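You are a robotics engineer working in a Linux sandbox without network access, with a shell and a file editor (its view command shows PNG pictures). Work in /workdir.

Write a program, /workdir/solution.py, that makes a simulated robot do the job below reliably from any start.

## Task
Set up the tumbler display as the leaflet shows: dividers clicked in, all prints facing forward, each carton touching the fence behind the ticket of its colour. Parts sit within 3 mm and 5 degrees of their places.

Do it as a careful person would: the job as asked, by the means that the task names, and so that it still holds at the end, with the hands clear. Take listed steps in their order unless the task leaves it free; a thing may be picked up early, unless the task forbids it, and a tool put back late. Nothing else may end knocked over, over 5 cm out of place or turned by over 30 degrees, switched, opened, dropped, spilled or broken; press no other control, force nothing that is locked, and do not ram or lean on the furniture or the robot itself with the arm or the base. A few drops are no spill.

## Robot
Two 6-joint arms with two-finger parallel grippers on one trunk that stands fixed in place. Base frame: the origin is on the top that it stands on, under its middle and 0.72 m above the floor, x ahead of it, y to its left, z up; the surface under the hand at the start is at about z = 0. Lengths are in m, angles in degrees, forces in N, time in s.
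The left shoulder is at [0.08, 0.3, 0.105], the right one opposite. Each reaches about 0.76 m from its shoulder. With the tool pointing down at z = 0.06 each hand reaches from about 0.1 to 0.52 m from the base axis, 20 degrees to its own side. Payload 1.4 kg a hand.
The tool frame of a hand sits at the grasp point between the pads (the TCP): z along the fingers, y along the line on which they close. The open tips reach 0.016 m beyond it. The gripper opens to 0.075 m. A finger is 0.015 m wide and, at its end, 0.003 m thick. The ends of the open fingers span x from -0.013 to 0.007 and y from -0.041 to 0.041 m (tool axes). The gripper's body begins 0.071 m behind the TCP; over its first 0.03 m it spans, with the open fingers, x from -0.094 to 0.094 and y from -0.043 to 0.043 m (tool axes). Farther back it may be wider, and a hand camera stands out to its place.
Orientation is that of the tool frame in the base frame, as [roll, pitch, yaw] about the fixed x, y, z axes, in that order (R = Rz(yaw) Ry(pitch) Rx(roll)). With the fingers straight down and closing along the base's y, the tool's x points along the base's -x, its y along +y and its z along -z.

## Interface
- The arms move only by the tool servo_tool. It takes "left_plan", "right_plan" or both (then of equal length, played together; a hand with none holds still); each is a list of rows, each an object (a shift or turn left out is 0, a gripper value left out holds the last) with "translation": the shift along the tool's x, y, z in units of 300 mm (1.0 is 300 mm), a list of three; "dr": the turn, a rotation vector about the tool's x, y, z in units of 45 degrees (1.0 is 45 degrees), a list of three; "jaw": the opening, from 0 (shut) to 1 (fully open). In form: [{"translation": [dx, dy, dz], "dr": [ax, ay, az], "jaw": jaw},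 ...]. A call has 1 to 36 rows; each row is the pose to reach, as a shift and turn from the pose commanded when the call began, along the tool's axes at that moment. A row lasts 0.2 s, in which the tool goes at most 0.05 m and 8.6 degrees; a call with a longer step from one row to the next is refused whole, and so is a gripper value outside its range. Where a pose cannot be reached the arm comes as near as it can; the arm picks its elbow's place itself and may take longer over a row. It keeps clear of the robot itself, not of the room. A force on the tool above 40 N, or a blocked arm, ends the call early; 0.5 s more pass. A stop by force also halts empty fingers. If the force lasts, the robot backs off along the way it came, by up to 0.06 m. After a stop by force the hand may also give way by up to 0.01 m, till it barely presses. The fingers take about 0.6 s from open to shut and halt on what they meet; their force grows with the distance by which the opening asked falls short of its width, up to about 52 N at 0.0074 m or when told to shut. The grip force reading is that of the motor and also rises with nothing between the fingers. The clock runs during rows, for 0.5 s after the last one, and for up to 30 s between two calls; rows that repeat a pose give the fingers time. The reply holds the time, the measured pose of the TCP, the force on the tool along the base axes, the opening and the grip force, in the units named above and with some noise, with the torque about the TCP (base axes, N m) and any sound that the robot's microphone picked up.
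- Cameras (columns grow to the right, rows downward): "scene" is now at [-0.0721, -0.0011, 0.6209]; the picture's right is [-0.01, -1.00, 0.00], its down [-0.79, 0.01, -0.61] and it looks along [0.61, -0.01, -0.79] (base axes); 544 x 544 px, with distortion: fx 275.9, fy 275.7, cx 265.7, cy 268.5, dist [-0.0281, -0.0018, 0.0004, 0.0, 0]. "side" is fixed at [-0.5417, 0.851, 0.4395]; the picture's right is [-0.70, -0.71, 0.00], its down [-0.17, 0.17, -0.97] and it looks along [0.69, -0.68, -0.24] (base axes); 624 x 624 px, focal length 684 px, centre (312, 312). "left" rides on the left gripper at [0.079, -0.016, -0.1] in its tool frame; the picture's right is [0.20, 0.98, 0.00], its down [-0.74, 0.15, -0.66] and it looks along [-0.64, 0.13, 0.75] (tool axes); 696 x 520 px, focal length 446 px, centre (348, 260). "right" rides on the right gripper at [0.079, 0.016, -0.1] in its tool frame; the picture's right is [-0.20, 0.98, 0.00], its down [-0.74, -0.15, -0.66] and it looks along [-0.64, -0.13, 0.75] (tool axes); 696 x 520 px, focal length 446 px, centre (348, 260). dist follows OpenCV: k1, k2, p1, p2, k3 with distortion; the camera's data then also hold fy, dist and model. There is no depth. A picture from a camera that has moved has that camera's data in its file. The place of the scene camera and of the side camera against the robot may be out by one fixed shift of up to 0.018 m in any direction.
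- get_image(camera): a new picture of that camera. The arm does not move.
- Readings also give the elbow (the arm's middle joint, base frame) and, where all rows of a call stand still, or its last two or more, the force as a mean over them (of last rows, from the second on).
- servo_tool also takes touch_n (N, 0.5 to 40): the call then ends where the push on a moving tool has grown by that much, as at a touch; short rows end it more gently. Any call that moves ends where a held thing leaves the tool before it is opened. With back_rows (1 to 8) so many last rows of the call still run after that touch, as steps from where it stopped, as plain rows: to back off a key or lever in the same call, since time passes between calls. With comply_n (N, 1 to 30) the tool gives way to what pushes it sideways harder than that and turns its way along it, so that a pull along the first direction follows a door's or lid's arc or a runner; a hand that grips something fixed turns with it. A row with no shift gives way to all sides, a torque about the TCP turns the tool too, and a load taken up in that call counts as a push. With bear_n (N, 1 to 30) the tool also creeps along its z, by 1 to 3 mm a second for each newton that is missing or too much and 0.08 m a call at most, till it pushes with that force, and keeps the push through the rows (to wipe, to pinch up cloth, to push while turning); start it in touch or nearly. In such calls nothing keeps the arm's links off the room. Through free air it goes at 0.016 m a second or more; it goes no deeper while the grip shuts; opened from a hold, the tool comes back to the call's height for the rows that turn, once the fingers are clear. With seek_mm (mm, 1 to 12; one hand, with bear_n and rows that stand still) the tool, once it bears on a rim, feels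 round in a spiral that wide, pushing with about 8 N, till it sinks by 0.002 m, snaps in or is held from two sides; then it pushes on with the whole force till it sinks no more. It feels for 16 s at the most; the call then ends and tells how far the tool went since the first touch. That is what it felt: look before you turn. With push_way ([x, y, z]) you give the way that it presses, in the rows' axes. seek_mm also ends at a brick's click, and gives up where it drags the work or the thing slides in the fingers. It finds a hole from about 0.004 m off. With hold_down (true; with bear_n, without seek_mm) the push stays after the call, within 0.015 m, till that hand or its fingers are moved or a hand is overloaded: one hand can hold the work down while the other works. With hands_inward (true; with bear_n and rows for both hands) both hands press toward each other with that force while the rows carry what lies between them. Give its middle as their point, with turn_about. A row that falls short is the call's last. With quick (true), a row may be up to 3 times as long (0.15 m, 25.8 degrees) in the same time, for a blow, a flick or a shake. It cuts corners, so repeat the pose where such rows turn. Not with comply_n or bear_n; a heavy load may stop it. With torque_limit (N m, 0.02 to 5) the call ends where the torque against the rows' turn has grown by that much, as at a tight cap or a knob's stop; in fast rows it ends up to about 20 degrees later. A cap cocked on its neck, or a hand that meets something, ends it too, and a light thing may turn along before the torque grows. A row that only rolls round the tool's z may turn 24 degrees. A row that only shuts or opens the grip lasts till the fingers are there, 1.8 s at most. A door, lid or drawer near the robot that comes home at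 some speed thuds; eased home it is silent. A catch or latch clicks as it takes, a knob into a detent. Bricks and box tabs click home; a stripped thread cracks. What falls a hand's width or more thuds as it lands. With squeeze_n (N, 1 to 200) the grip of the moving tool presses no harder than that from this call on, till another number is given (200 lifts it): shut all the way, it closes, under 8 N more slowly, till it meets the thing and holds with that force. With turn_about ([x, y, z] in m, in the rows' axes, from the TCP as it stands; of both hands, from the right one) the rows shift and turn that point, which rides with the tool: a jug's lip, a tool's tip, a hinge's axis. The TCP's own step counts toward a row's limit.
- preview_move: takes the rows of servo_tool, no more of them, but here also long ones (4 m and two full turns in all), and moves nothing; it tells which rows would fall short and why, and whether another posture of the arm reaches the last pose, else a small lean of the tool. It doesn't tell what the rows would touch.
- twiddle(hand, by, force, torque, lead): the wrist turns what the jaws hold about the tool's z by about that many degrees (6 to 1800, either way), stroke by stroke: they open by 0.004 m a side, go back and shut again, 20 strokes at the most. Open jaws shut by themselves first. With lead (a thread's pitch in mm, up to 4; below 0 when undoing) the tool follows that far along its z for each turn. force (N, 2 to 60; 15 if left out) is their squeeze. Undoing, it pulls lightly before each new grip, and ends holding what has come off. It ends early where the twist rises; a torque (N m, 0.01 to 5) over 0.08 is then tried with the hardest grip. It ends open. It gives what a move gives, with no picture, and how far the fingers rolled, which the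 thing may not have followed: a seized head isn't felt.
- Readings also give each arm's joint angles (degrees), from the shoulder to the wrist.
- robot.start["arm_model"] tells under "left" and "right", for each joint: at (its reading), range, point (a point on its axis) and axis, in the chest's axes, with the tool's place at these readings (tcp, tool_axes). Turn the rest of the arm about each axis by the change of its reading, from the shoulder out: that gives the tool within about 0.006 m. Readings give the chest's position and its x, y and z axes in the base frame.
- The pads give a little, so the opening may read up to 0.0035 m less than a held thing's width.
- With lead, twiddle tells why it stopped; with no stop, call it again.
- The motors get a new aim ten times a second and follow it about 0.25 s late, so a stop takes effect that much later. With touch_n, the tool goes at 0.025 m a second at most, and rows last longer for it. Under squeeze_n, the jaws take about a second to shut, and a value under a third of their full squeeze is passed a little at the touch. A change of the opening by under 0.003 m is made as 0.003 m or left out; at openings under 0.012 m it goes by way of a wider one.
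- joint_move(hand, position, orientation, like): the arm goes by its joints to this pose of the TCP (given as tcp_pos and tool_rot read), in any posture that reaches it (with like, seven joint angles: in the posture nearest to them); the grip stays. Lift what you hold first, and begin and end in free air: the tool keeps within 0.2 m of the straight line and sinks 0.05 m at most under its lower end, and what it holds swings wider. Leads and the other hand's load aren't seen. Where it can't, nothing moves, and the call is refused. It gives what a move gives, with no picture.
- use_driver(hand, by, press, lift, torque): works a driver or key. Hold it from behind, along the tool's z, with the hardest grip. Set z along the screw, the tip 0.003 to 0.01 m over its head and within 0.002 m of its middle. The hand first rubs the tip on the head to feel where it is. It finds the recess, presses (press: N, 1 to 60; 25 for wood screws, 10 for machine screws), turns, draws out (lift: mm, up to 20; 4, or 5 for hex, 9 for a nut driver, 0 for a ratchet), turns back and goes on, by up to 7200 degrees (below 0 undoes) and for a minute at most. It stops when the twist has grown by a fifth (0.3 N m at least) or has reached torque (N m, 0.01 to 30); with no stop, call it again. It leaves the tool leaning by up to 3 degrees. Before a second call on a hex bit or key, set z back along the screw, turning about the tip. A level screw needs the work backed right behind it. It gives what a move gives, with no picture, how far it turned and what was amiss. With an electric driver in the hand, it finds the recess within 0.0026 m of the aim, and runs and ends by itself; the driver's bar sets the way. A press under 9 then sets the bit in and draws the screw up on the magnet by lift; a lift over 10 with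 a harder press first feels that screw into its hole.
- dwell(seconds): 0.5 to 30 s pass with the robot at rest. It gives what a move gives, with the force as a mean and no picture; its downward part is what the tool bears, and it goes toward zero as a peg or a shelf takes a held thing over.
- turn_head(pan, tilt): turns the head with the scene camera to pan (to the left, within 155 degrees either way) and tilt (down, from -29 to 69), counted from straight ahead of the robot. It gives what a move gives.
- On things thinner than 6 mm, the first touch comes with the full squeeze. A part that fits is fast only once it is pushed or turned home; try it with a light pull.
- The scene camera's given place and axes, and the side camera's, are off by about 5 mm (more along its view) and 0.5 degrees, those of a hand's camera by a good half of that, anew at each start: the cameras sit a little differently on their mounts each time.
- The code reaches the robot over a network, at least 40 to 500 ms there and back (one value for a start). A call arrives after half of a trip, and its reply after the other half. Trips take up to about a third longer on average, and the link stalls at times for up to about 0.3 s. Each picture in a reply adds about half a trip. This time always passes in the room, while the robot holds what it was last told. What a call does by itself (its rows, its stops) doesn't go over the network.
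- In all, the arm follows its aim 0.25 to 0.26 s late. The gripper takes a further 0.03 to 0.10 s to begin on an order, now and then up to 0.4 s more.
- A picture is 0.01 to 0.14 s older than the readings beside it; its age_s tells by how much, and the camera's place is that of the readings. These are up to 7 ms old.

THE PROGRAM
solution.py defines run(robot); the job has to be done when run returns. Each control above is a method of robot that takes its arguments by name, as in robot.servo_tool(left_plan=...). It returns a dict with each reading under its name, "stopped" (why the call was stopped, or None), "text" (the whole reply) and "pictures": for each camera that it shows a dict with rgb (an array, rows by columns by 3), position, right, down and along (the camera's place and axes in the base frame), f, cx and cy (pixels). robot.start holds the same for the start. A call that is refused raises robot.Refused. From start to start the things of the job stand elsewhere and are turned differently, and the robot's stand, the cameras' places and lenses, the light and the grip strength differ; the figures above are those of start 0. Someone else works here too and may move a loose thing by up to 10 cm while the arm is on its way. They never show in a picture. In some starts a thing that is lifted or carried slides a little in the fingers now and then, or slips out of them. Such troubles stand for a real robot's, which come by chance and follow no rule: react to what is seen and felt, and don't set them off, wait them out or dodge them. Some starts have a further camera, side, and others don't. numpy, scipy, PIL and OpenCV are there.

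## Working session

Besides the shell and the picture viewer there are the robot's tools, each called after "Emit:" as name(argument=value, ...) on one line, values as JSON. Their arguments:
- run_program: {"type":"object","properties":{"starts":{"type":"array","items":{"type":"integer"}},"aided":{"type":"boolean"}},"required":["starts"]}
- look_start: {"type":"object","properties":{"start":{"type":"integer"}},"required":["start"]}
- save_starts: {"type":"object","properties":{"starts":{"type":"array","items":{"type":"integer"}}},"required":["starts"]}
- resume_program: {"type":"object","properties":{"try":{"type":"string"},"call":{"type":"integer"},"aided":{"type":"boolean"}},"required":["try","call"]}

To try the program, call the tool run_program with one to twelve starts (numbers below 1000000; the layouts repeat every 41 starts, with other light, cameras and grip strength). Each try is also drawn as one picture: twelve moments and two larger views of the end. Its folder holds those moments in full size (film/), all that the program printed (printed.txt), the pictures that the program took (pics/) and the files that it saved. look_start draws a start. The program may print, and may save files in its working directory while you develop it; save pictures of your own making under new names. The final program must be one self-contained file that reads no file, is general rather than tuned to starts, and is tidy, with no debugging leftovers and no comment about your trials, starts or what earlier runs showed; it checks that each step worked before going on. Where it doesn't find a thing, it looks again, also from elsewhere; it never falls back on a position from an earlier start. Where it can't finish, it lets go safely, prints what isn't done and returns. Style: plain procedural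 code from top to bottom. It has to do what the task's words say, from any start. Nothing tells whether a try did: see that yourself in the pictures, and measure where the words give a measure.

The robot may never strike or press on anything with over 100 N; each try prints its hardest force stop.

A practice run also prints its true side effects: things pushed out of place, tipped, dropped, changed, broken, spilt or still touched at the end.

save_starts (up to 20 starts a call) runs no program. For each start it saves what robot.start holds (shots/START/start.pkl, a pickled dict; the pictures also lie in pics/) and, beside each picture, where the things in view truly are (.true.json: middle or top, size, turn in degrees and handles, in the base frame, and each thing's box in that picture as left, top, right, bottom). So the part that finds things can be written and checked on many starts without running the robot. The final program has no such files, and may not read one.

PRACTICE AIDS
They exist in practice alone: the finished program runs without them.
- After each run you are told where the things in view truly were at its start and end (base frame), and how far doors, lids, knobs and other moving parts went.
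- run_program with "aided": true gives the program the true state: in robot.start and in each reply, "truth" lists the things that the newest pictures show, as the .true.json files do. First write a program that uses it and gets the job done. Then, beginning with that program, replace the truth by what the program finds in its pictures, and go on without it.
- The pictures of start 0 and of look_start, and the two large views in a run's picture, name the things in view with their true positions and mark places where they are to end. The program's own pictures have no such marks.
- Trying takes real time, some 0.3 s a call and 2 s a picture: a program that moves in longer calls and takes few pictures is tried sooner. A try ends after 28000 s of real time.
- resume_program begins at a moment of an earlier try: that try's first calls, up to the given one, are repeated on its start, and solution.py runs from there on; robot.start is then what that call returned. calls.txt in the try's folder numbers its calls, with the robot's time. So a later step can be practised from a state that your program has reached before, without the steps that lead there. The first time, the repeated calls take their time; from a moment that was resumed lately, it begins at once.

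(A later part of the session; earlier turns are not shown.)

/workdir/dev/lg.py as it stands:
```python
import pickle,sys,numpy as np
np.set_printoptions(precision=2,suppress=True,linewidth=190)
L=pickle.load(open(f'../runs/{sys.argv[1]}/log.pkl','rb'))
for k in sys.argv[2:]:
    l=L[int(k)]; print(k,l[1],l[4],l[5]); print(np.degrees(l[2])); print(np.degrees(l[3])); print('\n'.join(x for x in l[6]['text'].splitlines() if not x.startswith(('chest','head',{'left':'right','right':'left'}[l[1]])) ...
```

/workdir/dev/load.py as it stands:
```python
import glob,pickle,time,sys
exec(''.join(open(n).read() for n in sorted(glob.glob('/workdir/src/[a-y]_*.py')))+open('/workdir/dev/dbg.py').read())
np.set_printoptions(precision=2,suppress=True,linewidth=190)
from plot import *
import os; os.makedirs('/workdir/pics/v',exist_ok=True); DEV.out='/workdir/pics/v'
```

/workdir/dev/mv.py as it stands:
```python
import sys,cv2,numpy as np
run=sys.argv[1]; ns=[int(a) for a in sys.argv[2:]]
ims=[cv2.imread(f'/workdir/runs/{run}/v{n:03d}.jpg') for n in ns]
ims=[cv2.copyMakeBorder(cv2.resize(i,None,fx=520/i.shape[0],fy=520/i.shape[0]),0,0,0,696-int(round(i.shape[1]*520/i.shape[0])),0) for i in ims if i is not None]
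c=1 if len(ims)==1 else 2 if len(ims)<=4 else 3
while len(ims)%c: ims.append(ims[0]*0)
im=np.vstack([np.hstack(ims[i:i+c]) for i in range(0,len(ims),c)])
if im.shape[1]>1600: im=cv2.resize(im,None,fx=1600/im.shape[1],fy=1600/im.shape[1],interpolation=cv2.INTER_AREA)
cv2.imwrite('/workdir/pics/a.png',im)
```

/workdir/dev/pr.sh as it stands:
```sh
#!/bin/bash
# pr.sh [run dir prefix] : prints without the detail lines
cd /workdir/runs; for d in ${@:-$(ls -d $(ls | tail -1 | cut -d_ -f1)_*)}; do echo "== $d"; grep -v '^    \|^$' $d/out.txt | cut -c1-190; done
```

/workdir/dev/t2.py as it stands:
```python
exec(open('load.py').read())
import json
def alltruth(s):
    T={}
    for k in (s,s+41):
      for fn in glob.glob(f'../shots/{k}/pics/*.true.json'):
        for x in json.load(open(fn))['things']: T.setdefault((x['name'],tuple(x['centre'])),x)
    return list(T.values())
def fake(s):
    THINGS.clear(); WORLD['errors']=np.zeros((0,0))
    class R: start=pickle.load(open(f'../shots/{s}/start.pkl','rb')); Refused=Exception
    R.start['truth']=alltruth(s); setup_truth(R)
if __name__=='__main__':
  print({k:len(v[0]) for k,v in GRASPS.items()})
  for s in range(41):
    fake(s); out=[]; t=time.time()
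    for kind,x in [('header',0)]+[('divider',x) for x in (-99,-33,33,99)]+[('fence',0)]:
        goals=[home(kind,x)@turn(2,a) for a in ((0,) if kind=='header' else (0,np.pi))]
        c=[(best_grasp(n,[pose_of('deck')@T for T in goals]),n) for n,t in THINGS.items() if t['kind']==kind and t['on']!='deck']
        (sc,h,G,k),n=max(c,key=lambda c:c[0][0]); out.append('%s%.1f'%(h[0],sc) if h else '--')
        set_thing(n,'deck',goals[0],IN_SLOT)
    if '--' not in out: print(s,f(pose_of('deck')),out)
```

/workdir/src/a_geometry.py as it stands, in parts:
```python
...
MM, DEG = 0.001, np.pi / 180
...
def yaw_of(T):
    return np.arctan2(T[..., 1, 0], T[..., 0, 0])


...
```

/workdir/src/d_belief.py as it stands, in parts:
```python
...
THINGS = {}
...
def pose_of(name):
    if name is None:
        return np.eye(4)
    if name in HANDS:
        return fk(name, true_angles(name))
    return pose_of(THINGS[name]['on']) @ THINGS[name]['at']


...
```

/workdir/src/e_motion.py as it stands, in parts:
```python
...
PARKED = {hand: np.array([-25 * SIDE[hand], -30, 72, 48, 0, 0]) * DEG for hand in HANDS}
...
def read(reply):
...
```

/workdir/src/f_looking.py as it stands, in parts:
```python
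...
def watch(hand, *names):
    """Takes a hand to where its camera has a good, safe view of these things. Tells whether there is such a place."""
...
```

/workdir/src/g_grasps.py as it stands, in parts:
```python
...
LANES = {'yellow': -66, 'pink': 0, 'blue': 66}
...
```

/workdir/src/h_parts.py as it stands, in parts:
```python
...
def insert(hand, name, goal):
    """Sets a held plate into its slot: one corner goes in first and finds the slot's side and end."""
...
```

Emit:
run_program(starts=[1], aided=true)

```text
start 1: the program ran to its end; ended at 356 s after 189 calls; force stops 0; side effects: lane divider is still touched; picture: runs/022_start1/film.png
truly, at the start (base frame, m): display deck middle [0.335, -0.071, 0.019], turned -161.0 degrees; front fence middle [0.388, 0.2, 0.023], turned -90.0 degrees; header board middle [0.434, 0.2, 0.1], turned -90.0 degrees; little tumbler carton middle [0.461, -0.337, 0.063], turned 72.0 degrees; yellow price ticket middle [0.22, -0.38, 0.024], turned -90.0 degrees; little tumbler carton middle [0.437, -0.45, 0.063], turned -19.0 degrees; pink price ticket middle [0.22, -0.442, 0.024], turned -90.0 degrees; little tumbler carton middle [0.34, -0.303, 0.063], turned 85.0 degrees; blue price ticket middle [0.22, -0.318, 0.024], turned -90.0 degrees; lane divider middle [0.26, 0.23, 0.034], turned -90.0 degrees; lane divider middle [0.26, 0.19, 0.034], turned -90.0 degrees; lane divider middle [0.26, 0.15, 0.034], turned -90.0 degrees; lane divider middle [0.26, 0.11, 0.034], turned -90.0 degrees; leaflet middle [0.634, -0.163, 0.133], turned -87.0 degrees; tumbler shipping case middle [0.65, 0.41, 0.068], turned -87.0 degrees
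truly, at the end (base frame, m): display deck middle [0.335, -0.071, 0.019], turned -161.0 degrees; front fence middle [0.388, 0.2, 0.023], turned -90.0 degrees; header board middle [0.359, -0.139, 0.102], turned -161.0 degrees; little tumbler carton middle [0.461, -0.337, 0.063], turned 72.0 degrees; yellow price ticket middle [0.22, -0.38, 0.024], turned -90.0 degrees; little tumbler carton middle [0.437, -0.45, 0.063], turned -19.0 degrees; pink price ticket middle [0.22, -0.442, 0.024], turned -90.0 degrees; little tumbler carton middle [0.34, -0.303, 0.063], turned 85.0 degrees; blue price ticket middle [0.22, -0.318, 0.024], turned -90.0 degrees; lane divider middle [0.244, -0.112, 0.036], turned -160.0 degrees; lane divider middle [0.307, -0.09, 0.036], turned -160.0 degrees; lane divider middle [0.369, -0.068, 0.036], turned -160.0 degrees; lane divider middle [0.431, -0.046, 0.036], turned -160.0 degrees; leaflet middle [0.634, -0.163, 0.133], turned -87.0 degrees
(eyes, name, goal)
    ~~~~~~~^^^^^^^^^^^^^^^^^^
  File "solution.py", line 974, in measure
    raise Trouble(f'the {thing} is not where it was')
<run_path>.Trouble: the divider 3 is not where it was
```

```bash
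cd /workdir/dev; ./pr.sh | sed 's/ sd \[[^]]*\]//' | tail -n +17 | head -120; grep watch ../runs/022*/out.txt
```

```text
  TRUE header in deck [-0.6 72.1 102.0] believed [-1.1 72.9 101.1] tilt 0 yaw 0 [0.007, 0.197]
PLAN divider 0 -99 0.9081632653061225 left 0 [0.0 0.0 40.0 | 0.0 150.0 0.0]
  gripped 0.0032 [1.5 -0.4 0.4 | 0.3 0.3 -0.2]
  ways [22.9 22.9 2.2 2.6] -1 -1
  offset [2.3 2.5 42.5 | 6.9 -5.9 -0.4] [-1.1  0.  -0.6]
  TRUE divider 0 in deck [-98.0 7.3 82.0] believed [-97.6 7.2 82.2] tilt 9 yaw 91 [0.048, 0.115]
  offset [2.2 3.6 16.2 | 7.2 -5.9 -0.0] [ 2.4 -2.4  0.5]
  TRUE divider 0 in deck [-98.9 7.6 56.0] believed [-98.8 7.1 55.9] tilt 9 yaw 91 [0.022, 0.089]
  offset [0.1 0.8 2.0 | 7.2 -6.0 -0.4] [ 2.5 -3.5  1.7]
  TRUE divider 0 in deck [-95.8 4.4 42.0] believed [-95.7 5.0 41.7] tilt 9 yaw 90 [0.008, 0.075]
  offset [-0.1 0.3 1.5 | -0.2 -0.3 -0.1] [ 5.3 -4.   3.8]
  TRUE divider 0 in deck [-98.9 7.6 37.0] believed [-99.4 7.7 37.5] tilt 1 yaw 90 [0.009, 0.065]
  press 6 [0.8 -1.5 0.3 | -0.3 -0.0 0.0] [-0.3 -0.3  7.7] []
  press 12 [-0.2 -1.4 -2.5 | -0.2 0.2 -0.0] [ 1.4 -0.7 11.5] []
  press 18 [-1.3 -4.4 -5.1 | -0.5 0.7 -0.2] [-2.8  2.1 15.9] []
  press 24 [-3.4 -5.4 -8.3 | -0.9 1.2 -0.3] [-0.3  1.  20.9] []
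  press 30 [-5.1 -5.7 -14.4 | -1.2 1.8 -0.3] [ 1.2 -2.2 26.5] []
  offset [-0.2 0.0 0.3 | -0.0 0.2 -0.1] [-3.2  3.7  0.9]
  TRUE divider 0 in deck [-98.9 7.6 36.0] believed [-99.0 7.9 36.3] tilt 0 yaw 91 [0.008, 0.064]
  placed [0.3 -0.1 -0.2 | -0.3 -0.5 0.1]
  TRUE divider 0 in deck [-98.9 7.6 36.0] believed [-99.0 8.0 35.8] tilt 0 yaw 91 [0.008, 0.064]
PLAN divider 1 -33 0.9081632653061225 left 0 [0.0 0.0 40.0 | 0.0 150.0 0.0]
  gripped 0.0032 [1.5 -0.5 -0.0 | -0.0 0.2 -0.1]
  ways [22.8 22.9 2.0 2.3] -1 -1
  offset [1.1 6.3 41.9 | 7.5 -5.5 0.2] [-0.5  1.1 -1.1]
  TRUE divider 1 in deck [-35.7 7.0 81.0] believed [-35.6 6.2 81.4] tilt 9 yaw 91 [0.048, 0.114]
  offset [1.2 2.7 17.4 | 6.9 -5.6 -0.1] [ 2.1 -0.7  0.4]
  TRUE divider 1 in deck [-32.5 7.0 57.0] believed [-32.0 6.2 56.9] tilt 9 yaw 91 [0.023, 0.09]
  offset [0.4 0.6 2.3 | 7.3 -5.8 -0.5] [ 1.9 -3.2  0.9]
  TRUE divider 1 in deck [-30.0 5.0 41.0] believed [-29.4 5.4 41.9] tilt 9 yaw 90 [0.008, 0.075]
  offset [-0.3 0.0 2.1 | -0.4 -0.2 -0.2] [-1.9  2.9  0.3]
  TRUE divider 1 in deck [-33.1 8.2 37.0] believed [-33.2 7.6 38.1] tilt 1 yaw 90 [0.009, 0.065]
  press 6 [0.9 -1.5 0.8 | -0.2 0.0 -0.2] [ 0.5 -0.4  8. ] []
  press 12 [-1.4 -1.5 -2.0 | -0.3 0.3 -0.1] [-3.7  2.7  9.8] []
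  press 18 [-2.0 -2.8 -3.6 | -0.4 0.6 -0.2] [-1.5  1.5 17.1] []
  press 24 [-4.4 -4.9 -6.8 | -0.8 1.3 -0.4] [-0.4  1.  22.6] []
  press 30 [-6.0 -6.4 -12.9 | -1.1 1.9 -0.5] [-2.7  1.7 25.5] []
  offset [-0.0 -0.2 0.6 | 0.1 -0.5 -0.2] [-0.5  0.8 -0.4]
  TRUE divider 1 in deck [-33.1 8.2 36.0] believed [-32.8 7.8 36.6] tilt 0 yaw 91 [0.008, 0.064]
  placed [0.1 -0.1 -0.4 | -0.7 -0.4 -0.1]
  TRUE divider 1 in deck [-33.1 8.2 36.0] believed [-33.2 7.9 35.6] tilt 0 yaw 91 [0.008, 0.064]
PLAN divider 2 33 0.9081632653061225 left 0 [0.0 0.0 40.0 | 0.0 150.0 0.0]
  gripped 0.0032 [-1.0 -0.4 -0.0 | 0.2 0.1 -0.1]
  ways [24.1 24.1 -1.2 -0.8] -1 -1
  offset [3.6 6.5 32.3 | 7.2 -8.0 -0.3] [ 1.5 -1.8 -0.2]
  TRUE divider 2 in deck [30.4 8.6 73.0] believed [30.5 7.4 73.4] tilt 11 yaw 91 [0.038, 0.109]
  offset [3.9 3.3 16.7 | 7.0 -6.1 -0.2] [-0.8  1.6  0.8]
  TRUE divider 2 in deck [33.9 9.5 56.0] believed [33.5 8.7 56.6] tilt 9 yaw 91 [0.023, 0.09]
  offset [0.1 0.9 2.1 | 7.2 -5.8 -0.4] [ 1.1 -2.9 -0.3]
  TRUE divider 2 in deck [36.7 5.3 42.0] believed [36.2 5.0 41.8] tilt 10 yaw 90 [0.008, 0.075]
  offset [0.1 0.1 1.4 | -0.1 -0.5 0.0] [ 2.4 -5.1  4.3]
  TRUE divider 2 in deck [32.7 8.8 37.0] believed [32.8 7.9 37.4] tilt 0 yaw 91 [0.009, 0.066]
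  press 6 [0.8 -1.5 0.0 | -0.3 -0.0 0.1] [ 0.8 -0.1  5.3] []
  press 12 [0.3 -2.6 -2.3 | -0.2 0.2 -0.0] [ 0.9 -1.7 11.1] []
  press 18 [-2.2 -2.3 -4.0 | -0.4 0.7 -0.1] [-1.6  0.2 16.7] []
  press 24 [-4.8 -3.7 -7.1 | -0.6 1.6 -0.1] [-1.   2.  20.8] []
  press 30 [-6.4 -4.7 -12.7 | -0.9 2.0 -0.2] [-2.9  1.6 25.9] []
  offset [-0.2 -0.1 0.1 | -0.1 0.0 0.2] [-1.7  4.5  1.2]
  TRUE divider 2 in deck [32.7 8.8 36.0] believed [33.0 7.8 36.1] tilt 0 yaw 91 [0.008, 0.064]
  placed [-0.0 -0.4 -0.3 | -1.1 -0.2 0.2]
  TRUE divider 2 in deck [32.7 8.8 36.0] believed [32.8 7.9 35.7] tilt 0 yaw 91 [0.008, 0.064]
PLAN divider 3 99 0.9081632653061225 left 0 [0.0 0.0 40.0 | 0.0 150.0 0.0]
  gripped 0.0032 [0.1 -1.1 -0.7 | 0.1 0.4 0.2]
  ways [24.0 24.1 -0.0 0.1] -1 -1
  offset [1.2 4.2 38.6 | 7.5 -5.3 -0.5] [ 1.1  1.2 -0.5]
  TRUE divider 3 in deck [98.7 7.2 78.0] believed [99.0 6.4 77.9] tilt 10 yaw 90 [0.044, 0.111]
  offset [3.6 1.5 15.2 | 6.9 -6.1 -0.4] [-1.2  3.6 -0.2]
  TRUE divider 3 in deck [101.3 8.5 55.0] believed [101.4 8.4 55.0] tilt 9 yaw 91 [0.021, 0.088]
  offset [1.0 0.8 2.1 | 7.0 -6.4 -0.4] [ 0.2 -3.3 -0.5]
  TRUE divider 3 in deck [102.5 5.9 42.0] believed [102.2 5.6 42.1] tilt 9 yaw 91 [0.008, 0.075]
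  offset [0.1 -0.0 2.3 | -0.3 1.2 -0.0] [-0.5  1.3  1.4]
  TRUE divider 3 in deck [99.4 9.1 37.0] believed [98.9 8.7 38.3] tilt 0 yaw 91 [0.009, 0.065]
  press 6 [0.8 -1.1 0.8 | -0.2 -0.0 -0.1] [ 0.9 -0.9  6.9] []
  press 12 [-0.0 -1.2 -0.3 | -0.3 0.1 -0.0] [ 0.9 -1.8 12.9] []
  press 18 [-1.4 -3.8 -3.2 | -0.5 0.5 -0.2] [-0.8 -0.9 16.5] []
  press 24 [-4.5 -4.8 -6.5 | -0.7 1.2 -0.2] [-0.2  0.9 22.5] []
  press 30 [-6.6 -5.8 -11.7 | -0.9 1.9 -0.4] [-0.6  0.4 23.8] []
Traceback (most recent call last):
  File "solution.py", line 1100, in run
  File "solution.py", line 1115, in run2
  File "solution.py", line 1018, in insert
  File "solution.py", line 974, in measure
<run_path>.Trouble: the divider 3 is not where it was
CRASH
    watch right ('deck',) 200 [1.04 1.07 1.09]
    watch right ('header rack',) 200 [1.48 1.70 1.80]
    watch left ('deck',) 200 [1.12 1.14 1.15]
    watch left ('divider rack',) 200 [1.56 1.65 1.66]
    watch left ('header rack',) 200 [1.56 1.60 1.62]
    watch left ('header', 'deck') 200 [2.75 2.80 2.80]
    watch right ('divider 0', 'deck') 200 [3.89 4.01 4.18]
    watch right ('divider 1', 'deck') 200 [3.57 3.67 3.70]
    watch right ('divider 2', 'deck') 85 [3.71 3.75 3.79]
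    watch right ('divider 3', 'deck') 5 [9.55 20.15 22.12]
```

```bash
cd /workdir/dev; python3 - <<'E'
import pickle,re
L=pickle.load(open('../runs/022_start1/log.pkl','rb'))
for i,l in enumerate(L):
    x=[x for x in l[6]['text'].splitlines() if not re.match(r'(time|left_|right_|chest|head pan|left joints|right joints)',x)]
    if x: print(i,l[1],l[6]['time'],x)
print(L[-3][6].keys())
E
tail -22 ../runs/022_start1/out.txt | cut -c1-120; cat ../runs/022_start1/printed.txt | head
```

```text
36 left 140.6 ['heard: snap']
55 left 207.5 ['heard: snap']
74 left 272.5 ['heard: snap']
94 left 343.2 ['heard: snap']
dict_keys(['stopped', 'text', 'time', 'left_tcp_pos', 'left_tool_rot', 'left_contact_force', 'left_moment', 'left_gripper_width', 'left_gripper_force', 'left_joint angles', 'left_elbow', 'right_tcp_pos', 'right_tool_rot', 'right_contact_force', 'right_moment', 'right_gripper_width', 'right_gripper_force', 'right_joint angles', 'right_elbow', "left joints allow a turn about the tool's z of", 'chest position', 'chest axes', 'head pan, tilt', 'pictures'])
    v145 right deck MISS 0.53/301 z=0.7 [0.1 0.3 0.1 | 0.0 0.0 -0.0]
    v146 left  deck ok 0.82/89 z=1.2 [1.4 0.8 -0.2 | 0.1 -0.2 -0.2]
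    v146 left  divider 3 MISS 0.91/31 z=0.4 [0.0 0.0 -0.5 | -0.3 -0.2 -0.0]
    v147 right divider 3 MISS 0.89/36 z=0.4 [-0.2 -0.0 0.2 | 0.1 0.5 -0.1]
    v148 right deck MISS 0.52/304 z=0.8 [0.1 0.3 0.1 | 0.0 0.0 -0.0]
    v149 left  deck ok 0.73/102 z=0.3 [0.0 0.0 0.0 | 0.0 0.0 0.0]
    v149 left  divider 3 MISS 0.93/31 z=0.6 [-0.2 0.0 -1.6 | -0.5 0.9 0.0]
    v150 right divider 3 MISS 0.83/38 z=0.3 [-0.4 -0.0 0.4 | 0.0 0.9 -0.1]
Traceback (most recent call last):
  File "solution.py", line 1100, in run
    try: run2(robot)
         ~~~~^^^^^^^
  File "solution.py", line 1115, in run2
    park(other(h)); take(h,n,G); insert(h,n,goals[k])
                                 ~~~~~~^^^^^^^^^^^^^^
  File "solution.py", line 1018, in insert
    measure(eyes, name, goal)
    ~~~~~~~^^^^^^^^^^^^^^^^^^
  File "solution.py", line 974, in measure
    raise Trouble(f'the {thing} is not where it was')
<run_path>.Trouble: the divider 3 is not where it was
CRASH
(eyes, name, goal)
    ~~~~~~~^^^^^^^^^^^^^^^^^^
  File "solution.py", line 974, in measure
    raise Trouble(f'the {thing} is not where it was')
<run_path>.Trouble: the divider 3 is not where it was
```

```bash
cd /workdir/dev; python3 - <<'E'
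import pickle,re,numpy as np
L=pickle.load(open('../runs/022_start1/log.pkl','rb'))
for i in (36,55,74,94): print([(k,np.round(L[k][6]['left_contact_force'][2]),'snap' in L[k][6]['text']) for k in range(i-2,i+3) if k<len(L)])
E
python3 mv.py 022_start1 145 146 75 76
```

```text
[(34, np.float64(4.0), False), (35, np.float64(8.0), False), (36, np.float64(12.0), True), (37, np.float64(16.0), False), (38, np.float64(21.0), False)]
[(53, np.float64(0.0), False), (54, np.float64(8.0), False), (55, np.float64(10.0), True), (56, np.float64(17.0), False), (57, np.float64(23.0), False)]
[(72, np.float64(4.0), False), (73, np.float64(5.0), False), (74, np.float64(11.0), True), (75, np.float64(17.0), False), (76, np.float64(21.0), False)]
[(92, np.float64(7.0), False), (93, np.float64(13.0), False), (94, np.float64(16.0), True), (95, np.float64(22.0), False), (96, np.float64(24.0), False)]
```

View /workdir/pics/a.png

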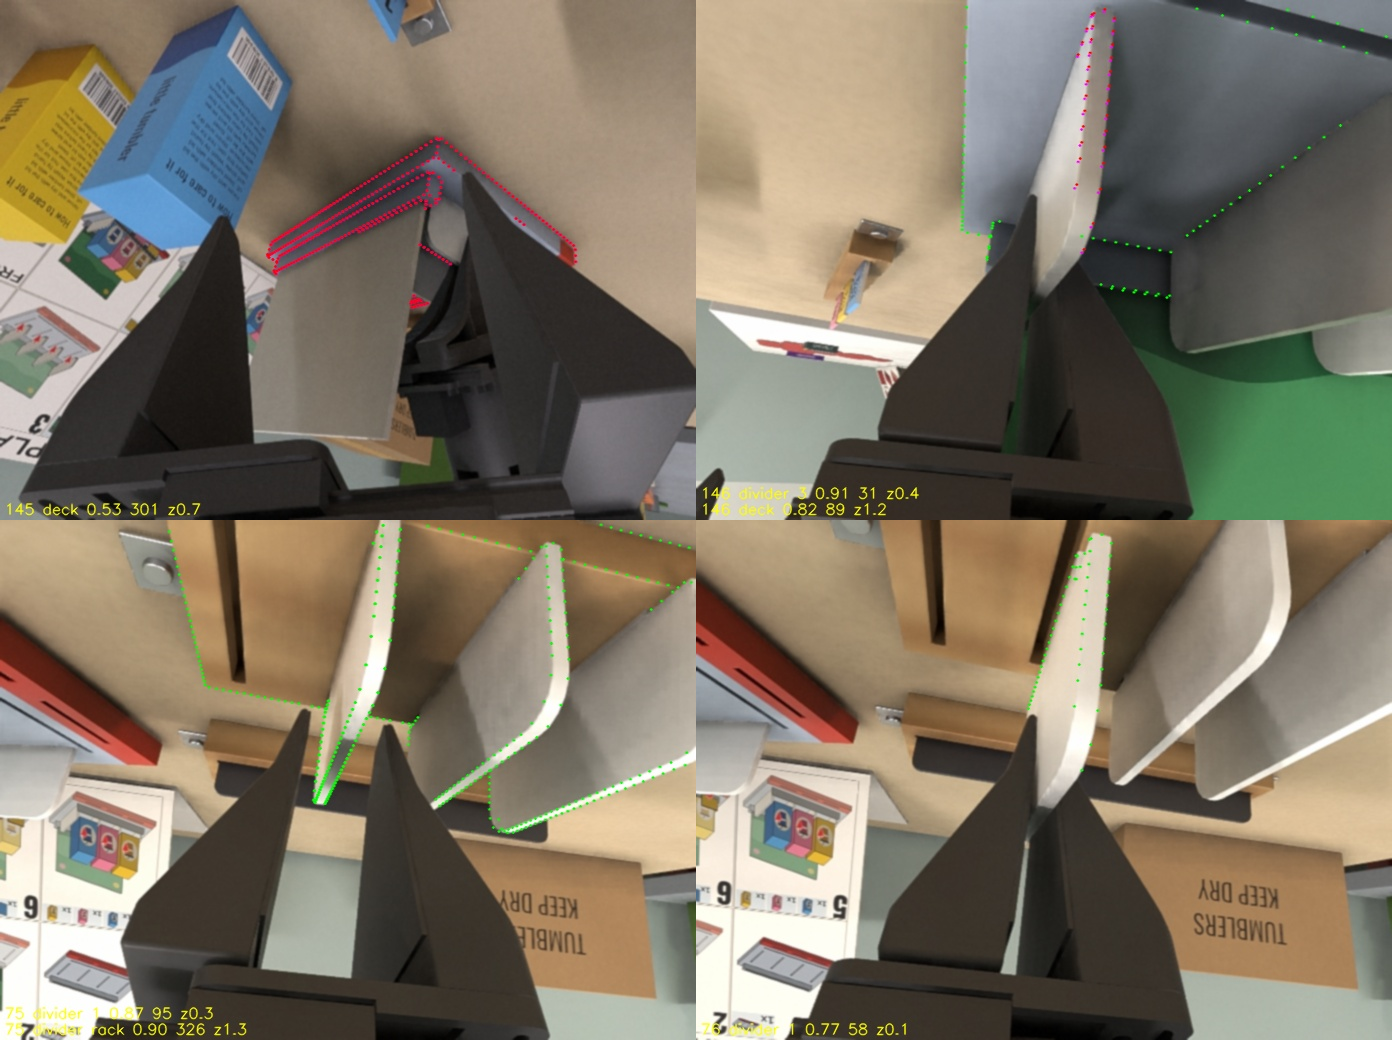

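```bash
cd /workdir/dev
cat study2.py; python3 - <<'E'
import os,sys; sys.path.insert(0,'.')
exec(open('t2.py').read().split("if __name__")[0])
for s in range(41):
    fake(s); p=lambda n:'(%3d %4d %4d)'%(*(pose_of(n)[:2,3]*1000),yaw_of(pose_of(n))/DEG) if n in THINGS else '?'
    print(s,'deck',p('deck'),'H',p('header rack'),'L',p('leaflet'),' '.join(p(c+' carton') for c in LANES))
E
```

```text
from study import *
import study
GR['ticket']=np.array([turn(2,f)@shift(0,0,0.019-0.009)@turn(1,np.pi-a)@shift(z=-.013) for f in (0,np.pi) for a in np.radians(np.arange(-60,61,10))])
def okd(T,kind,obs,up,w):
    G=T@GR[kind]; S=np.stack([G,shift(z=up)@G,G@shift(z=-.035)]); b=hand_balls('right',w)
    g=gap(carry(S,b[:,:3]),b[:,3],obs).min(0)
    return S,g>0.002
D=np.eye(4)
dk=[FIX[0],box(D,(.25,.172,.018),(0,0,.009)),box(D,(.224,.012,.038),(0,.072,.019))]
Hd=D@shift(0,.072,.101);Dv=[D@place(x,.008,np.pi/2,.034) for x in (-.099,-.033,.033,.099)];Fe=D@shift(0,-.052,.024)
Ca=[D@shift(x,-.0225,.0805) for x in (-.066,0,.066)];Tk=[D@shift(x,-.075,.04)@turn(0,.35)@shift(z=-.012) for x in (-.066,0,.066)]
hb=[box(Hd,SIZE['header'])];db=[box(d,SIZE['divider']) for d in Dv];cb=[box(c,SIZE['carton']) for c in Ca];fb=[box(Fe,SIZE['fence'])]
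J=[('header',0,[okd(Hd,'header',dk,.045,.02)])]+[('divider',j,[okd(Dv[j]@turn(2,f),'divider',dk+hb+db[:j]+db[j+1:],.025,.02) for f in (0,np.pi)]) for j in range(4)]
J+=[('fence',0,[okd(Fe@turn(2,f),'fence',dk+hb+db,.025,.02) for f in (0,np.pi)])]+[('carton',j,[okd(Ca[j],'carton',dk+hb+db+fb+cb[:j]+cb[j+1:],.035,.066)]) for j in range(3)]+[('ticket',j,[okd(Tk[j],'ticket',dk+hb+db+fb+cb,.015,.008)]) for j in range(3)]
for k,j,v in J:
    if k=='ticket': print(k,j,v[0][1].astype(int))
X=np.array([(x,y,a) for x in np.arange(.2,.46,.03) for y in np.arange(-.3,.25,.04) for a in np.radians(np.arange(-180,180,15))])
DD=place(X[:,0],X[:,1],X[:,2])
PUT={(h,k,j):np.max([np.where(m,slack(ik(h,DD[:,None,None]@S)).min(1),-99) for S,m in v],0) for h in HANDS for k,j,v in J}
def ok2(h,T,kind,obs,up):
    G=T@GR[kind]
    S=np.stack([G,shift(z=up)@G,G@shift(z=-.035)]); q=ik(h,S); m=slack(q).min(0)
    P,r=balls(h,q,{'carton':.07,'ticket':.02}.get(kind,.02)); g=gap(P,r,obs).min(0); return np.where(g>0.002,m,-1)
study.ok=ok2
rim=np.array([(x,y,.012) for x in np.linspace(-.125,.125,11) for y in np.linspace(-.086,.086,8)])
for s in range(41):
    o=truth(s);R,base,B=picks(o); D=o['display deck'][0]
    free=gap(carry(DD,rim),0,base[1:]+B['c']+[box(shift(.06,y,0),(.075,.2,.1)) for y in (-.3,.3)])>0.012
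    M={}
    for k,j,v in J:
        M[k,j]=np.max([(np.minimum(PUT[h,k,j],np.min([R[h,k,i] for i in (1,2)],0) if k=='divider' else R[h,k,j]) if k!='carton' else PUT[h,k,j]).max(1) for h in HANDS],0)
    tot=np.where(free,np.min(list(M.values()),0),-99); i=tot.argmax()
    D0=D@shift(z=-.019); fixed=[int(max(np.where(m,slack(ik(h,D0@S)).min(0),-99).max() for S,m in v for h in HANDS)) for k,j,v in J]
    print(s,'FIXED',min(fixed),fixed,end=' ')
    print(np.round(D[:2,3],2),round(np.degrees(np.arctan2(D[1,0],D[0,0]))),'best',np.round(X[i,:2],2),round(np.degrees(X[i,2])),[int(m[i]) for m in M.values()],(tot>8).sum(),'yaws',np.round(np.degrees(X[tot>8,2])).astype(int)[np.argsort(np.abs((X[tot>8,2]-np.arctan2(D[1,0],D[0,0])+np.pi)%(2*np.pi)-np.pi))[:1]])
0 deck (279   31 -168) H (484  300  -90) L (606 -106  -87) (463 -308   82) (423 -399  -14) (424 -199  -18)
1 deck (335  -71 -161) H (434  200  -90) L (544 -167  -87) (461 -337   72) (437 -450  -19) (340 -303   85)
2 deck (265 -278   14) H (434    0  -90) L (483 -367  -82) (432 -626   94) (308 -586  119) (301 -452  121)
3 deck (311 -156  -84) H (384  150  -90) L (468 -125  -98) (415 -436   83) (282 -507   37) (321 -350   23)
4 deck (234 -127  163) H (384  150  -90) L (422 -131  -88) (305 -434  102) (394 -466   38) (232 -312  113)
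5 deck (287  101   41) H (484  400  -90) L (585 -105  -98) (329 -183   85) (377 -285   32) (447 -108  124)
6 deck (280 -102  -59) H (334  200  -90) L ? (219 -387  109) (310 -411 -177) (178 -304   94)
7 deck (242   31 -158) H (484  300  -90) L (548 -206  -86) (397 -280  149) (362 -413   14) (453 -105  -73)
8 deck (305  -28  160) H (484  300  -90) L (553  -80  -93) (488 -201   90) (484 -361  -28) (366 -226   62)
9 deck (303   16   -5) H (484  300  -90) L (608 -195  -86) (522 -225   60) (495 -328  158) (399 -132   96)
10 deck (333   18   13) H (484  300  -90) L (597  -23  -87) (483 -327   82) (362 -322   29) (438 -145   80)
11 deck (384 -189   76) H (434  150  -90) L ? (447 -457   52) (317 -475   80) (281 -394  -97)
12 deck (361   43  140) H (625  153 -135) L (390 -235 -128) (101 -142   40) (223 -243   79) (247  -62   79)
13 deck (366    6 -171) H (484  300  -90) L (577  -34 -102) (472 -275   95) (489 -378   -1) (379 -227  121)
14 deck (337 -209   73) H (384  100  -90) L (499 -374  -91) (372 -465   72) (257 -563   76) (232 -410   76)
15 deck (302 -273  -21) H (434   50  -90) L (510 -411  -90) (402 -576   49) (297 -543   66) (374 -448   92)
16 deck (244 -114  -22) H (334  200  -90) L (448  -80  -97) (357 -396   70) (215 -503  -14) (248 -336   69)
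17 deck (265 -250  -91) H (434   50  -90) L (492 -490  -80) (401 -547   93) (360 -654   34) (381 -432  121)
18 deck (234 -198  -79) H (334  100  -90) L (439 -226  -90) (372 -471  101) (216 -610   25) (202 -415  123)
19 deck (310 -246   84) H (384   50  -90) L (460 -308  -98) (346 -540  132) (231 -536  -23) (367 -436   88)
20 deck (296  -67   -9) H (484  200  -90) L (557 -225  -85) (475 -428   87) (323 -404   21) (361 -267   93)
21 deck (215   10 -117) H (484  300  -90) L (594  -59  -82) (482 -273 -132) (361 -402   -5) (507  -75   24)
22 deck (379 -225  178) H (434  100  -90) L (560 -325  -87) (414 -520   60) (323 -614    2) (350 -423  -64)
23 deck (308    3  -16) H (484  300  -90) L (537 -146  -84) (424 -295   77) (409 -384    1) (457 -211   86)
24 deck (267 -133  -36) H (384  150  -90) L (461 -325  -86) (388 -380  -99) (256 -558   42) (266 -404   84)
25 deck (243 -137   96) H (434  150  -90) L ? (355 -436   69) (447 -487   17) (311 -343  109)
26 deck (329   25   76) H (484  300  -90) L (559  -29  -92) (457 -288   84) (401 -372 -178) (442 -168 -102)
27 deck (331    1   97) H (484  300  -90) L (532  -58  -95) (381 -279   78) (360 -407  -52) (375 -202   89)
28 deck (327   16 -160) H (484  300  -90) L (580  -34  -77) (477 -213   94) (479 -344  -28) (389 -195   92)
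29 deck (323  -32   -3) H (484  300  -90) L (576 -148  -93) (489 -298  109) (340 -402   64) (413 -211   88)
30 deck (289 -101  145) H (484  200  -90) L (584 -298  -93) (488 -300  -94) (346 -494  -24) (342 -342   62)
31 deck (298   14  -10) H (484  300  -90) L (578 -187  -99) (470 -301  107) (343 -349  -50) (450 -201   44)
32 deck (337 -226 -163) H (484   50  -90) L ? (447 -535   88) (370 -554  179) (347 -408   87)
33 deck (343   -3  -64) H (484  300  -90) L (571 -123  -78) (462 -318   71) (350 -429  -25) (411 -202  101)
34 deck (284 -245   25) H (384   50  -90) L (494 -406  -95) (395 -479   84) (315 -547  -84) (297 -449 -119)
35 deck (274    4  -47) H (484  300  -90) L (603  -91  -87) (488 -163  -74) (368 -403  111) (408 -246   91)
36 deck (307   20  -29) H (484  300  -90) L (560  -22 -102) (379 -290   89) (456 -308   -7) (440 -174   72)
37 deck (323 -242  -25) H (384   50  -90) L (512 -342  -94) (391 -479  114) (317 -590  107) (269 -428  116)
38 deck (317    2   20) H (484  300  -90) L (579  -25  -78) (524 -292   88) (382 -323   50) (474 -187   -6)
39 deck (392 -219  -73) H (484  100  -90) L ? (506 -483   53) (333 -626  -43) (354 -483 -121)
40 deck (262 -209  104) H (434  100  -90) L (548 -311  -86) (384 -489   55) (290 -504   -1) (438 -357   89)
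```

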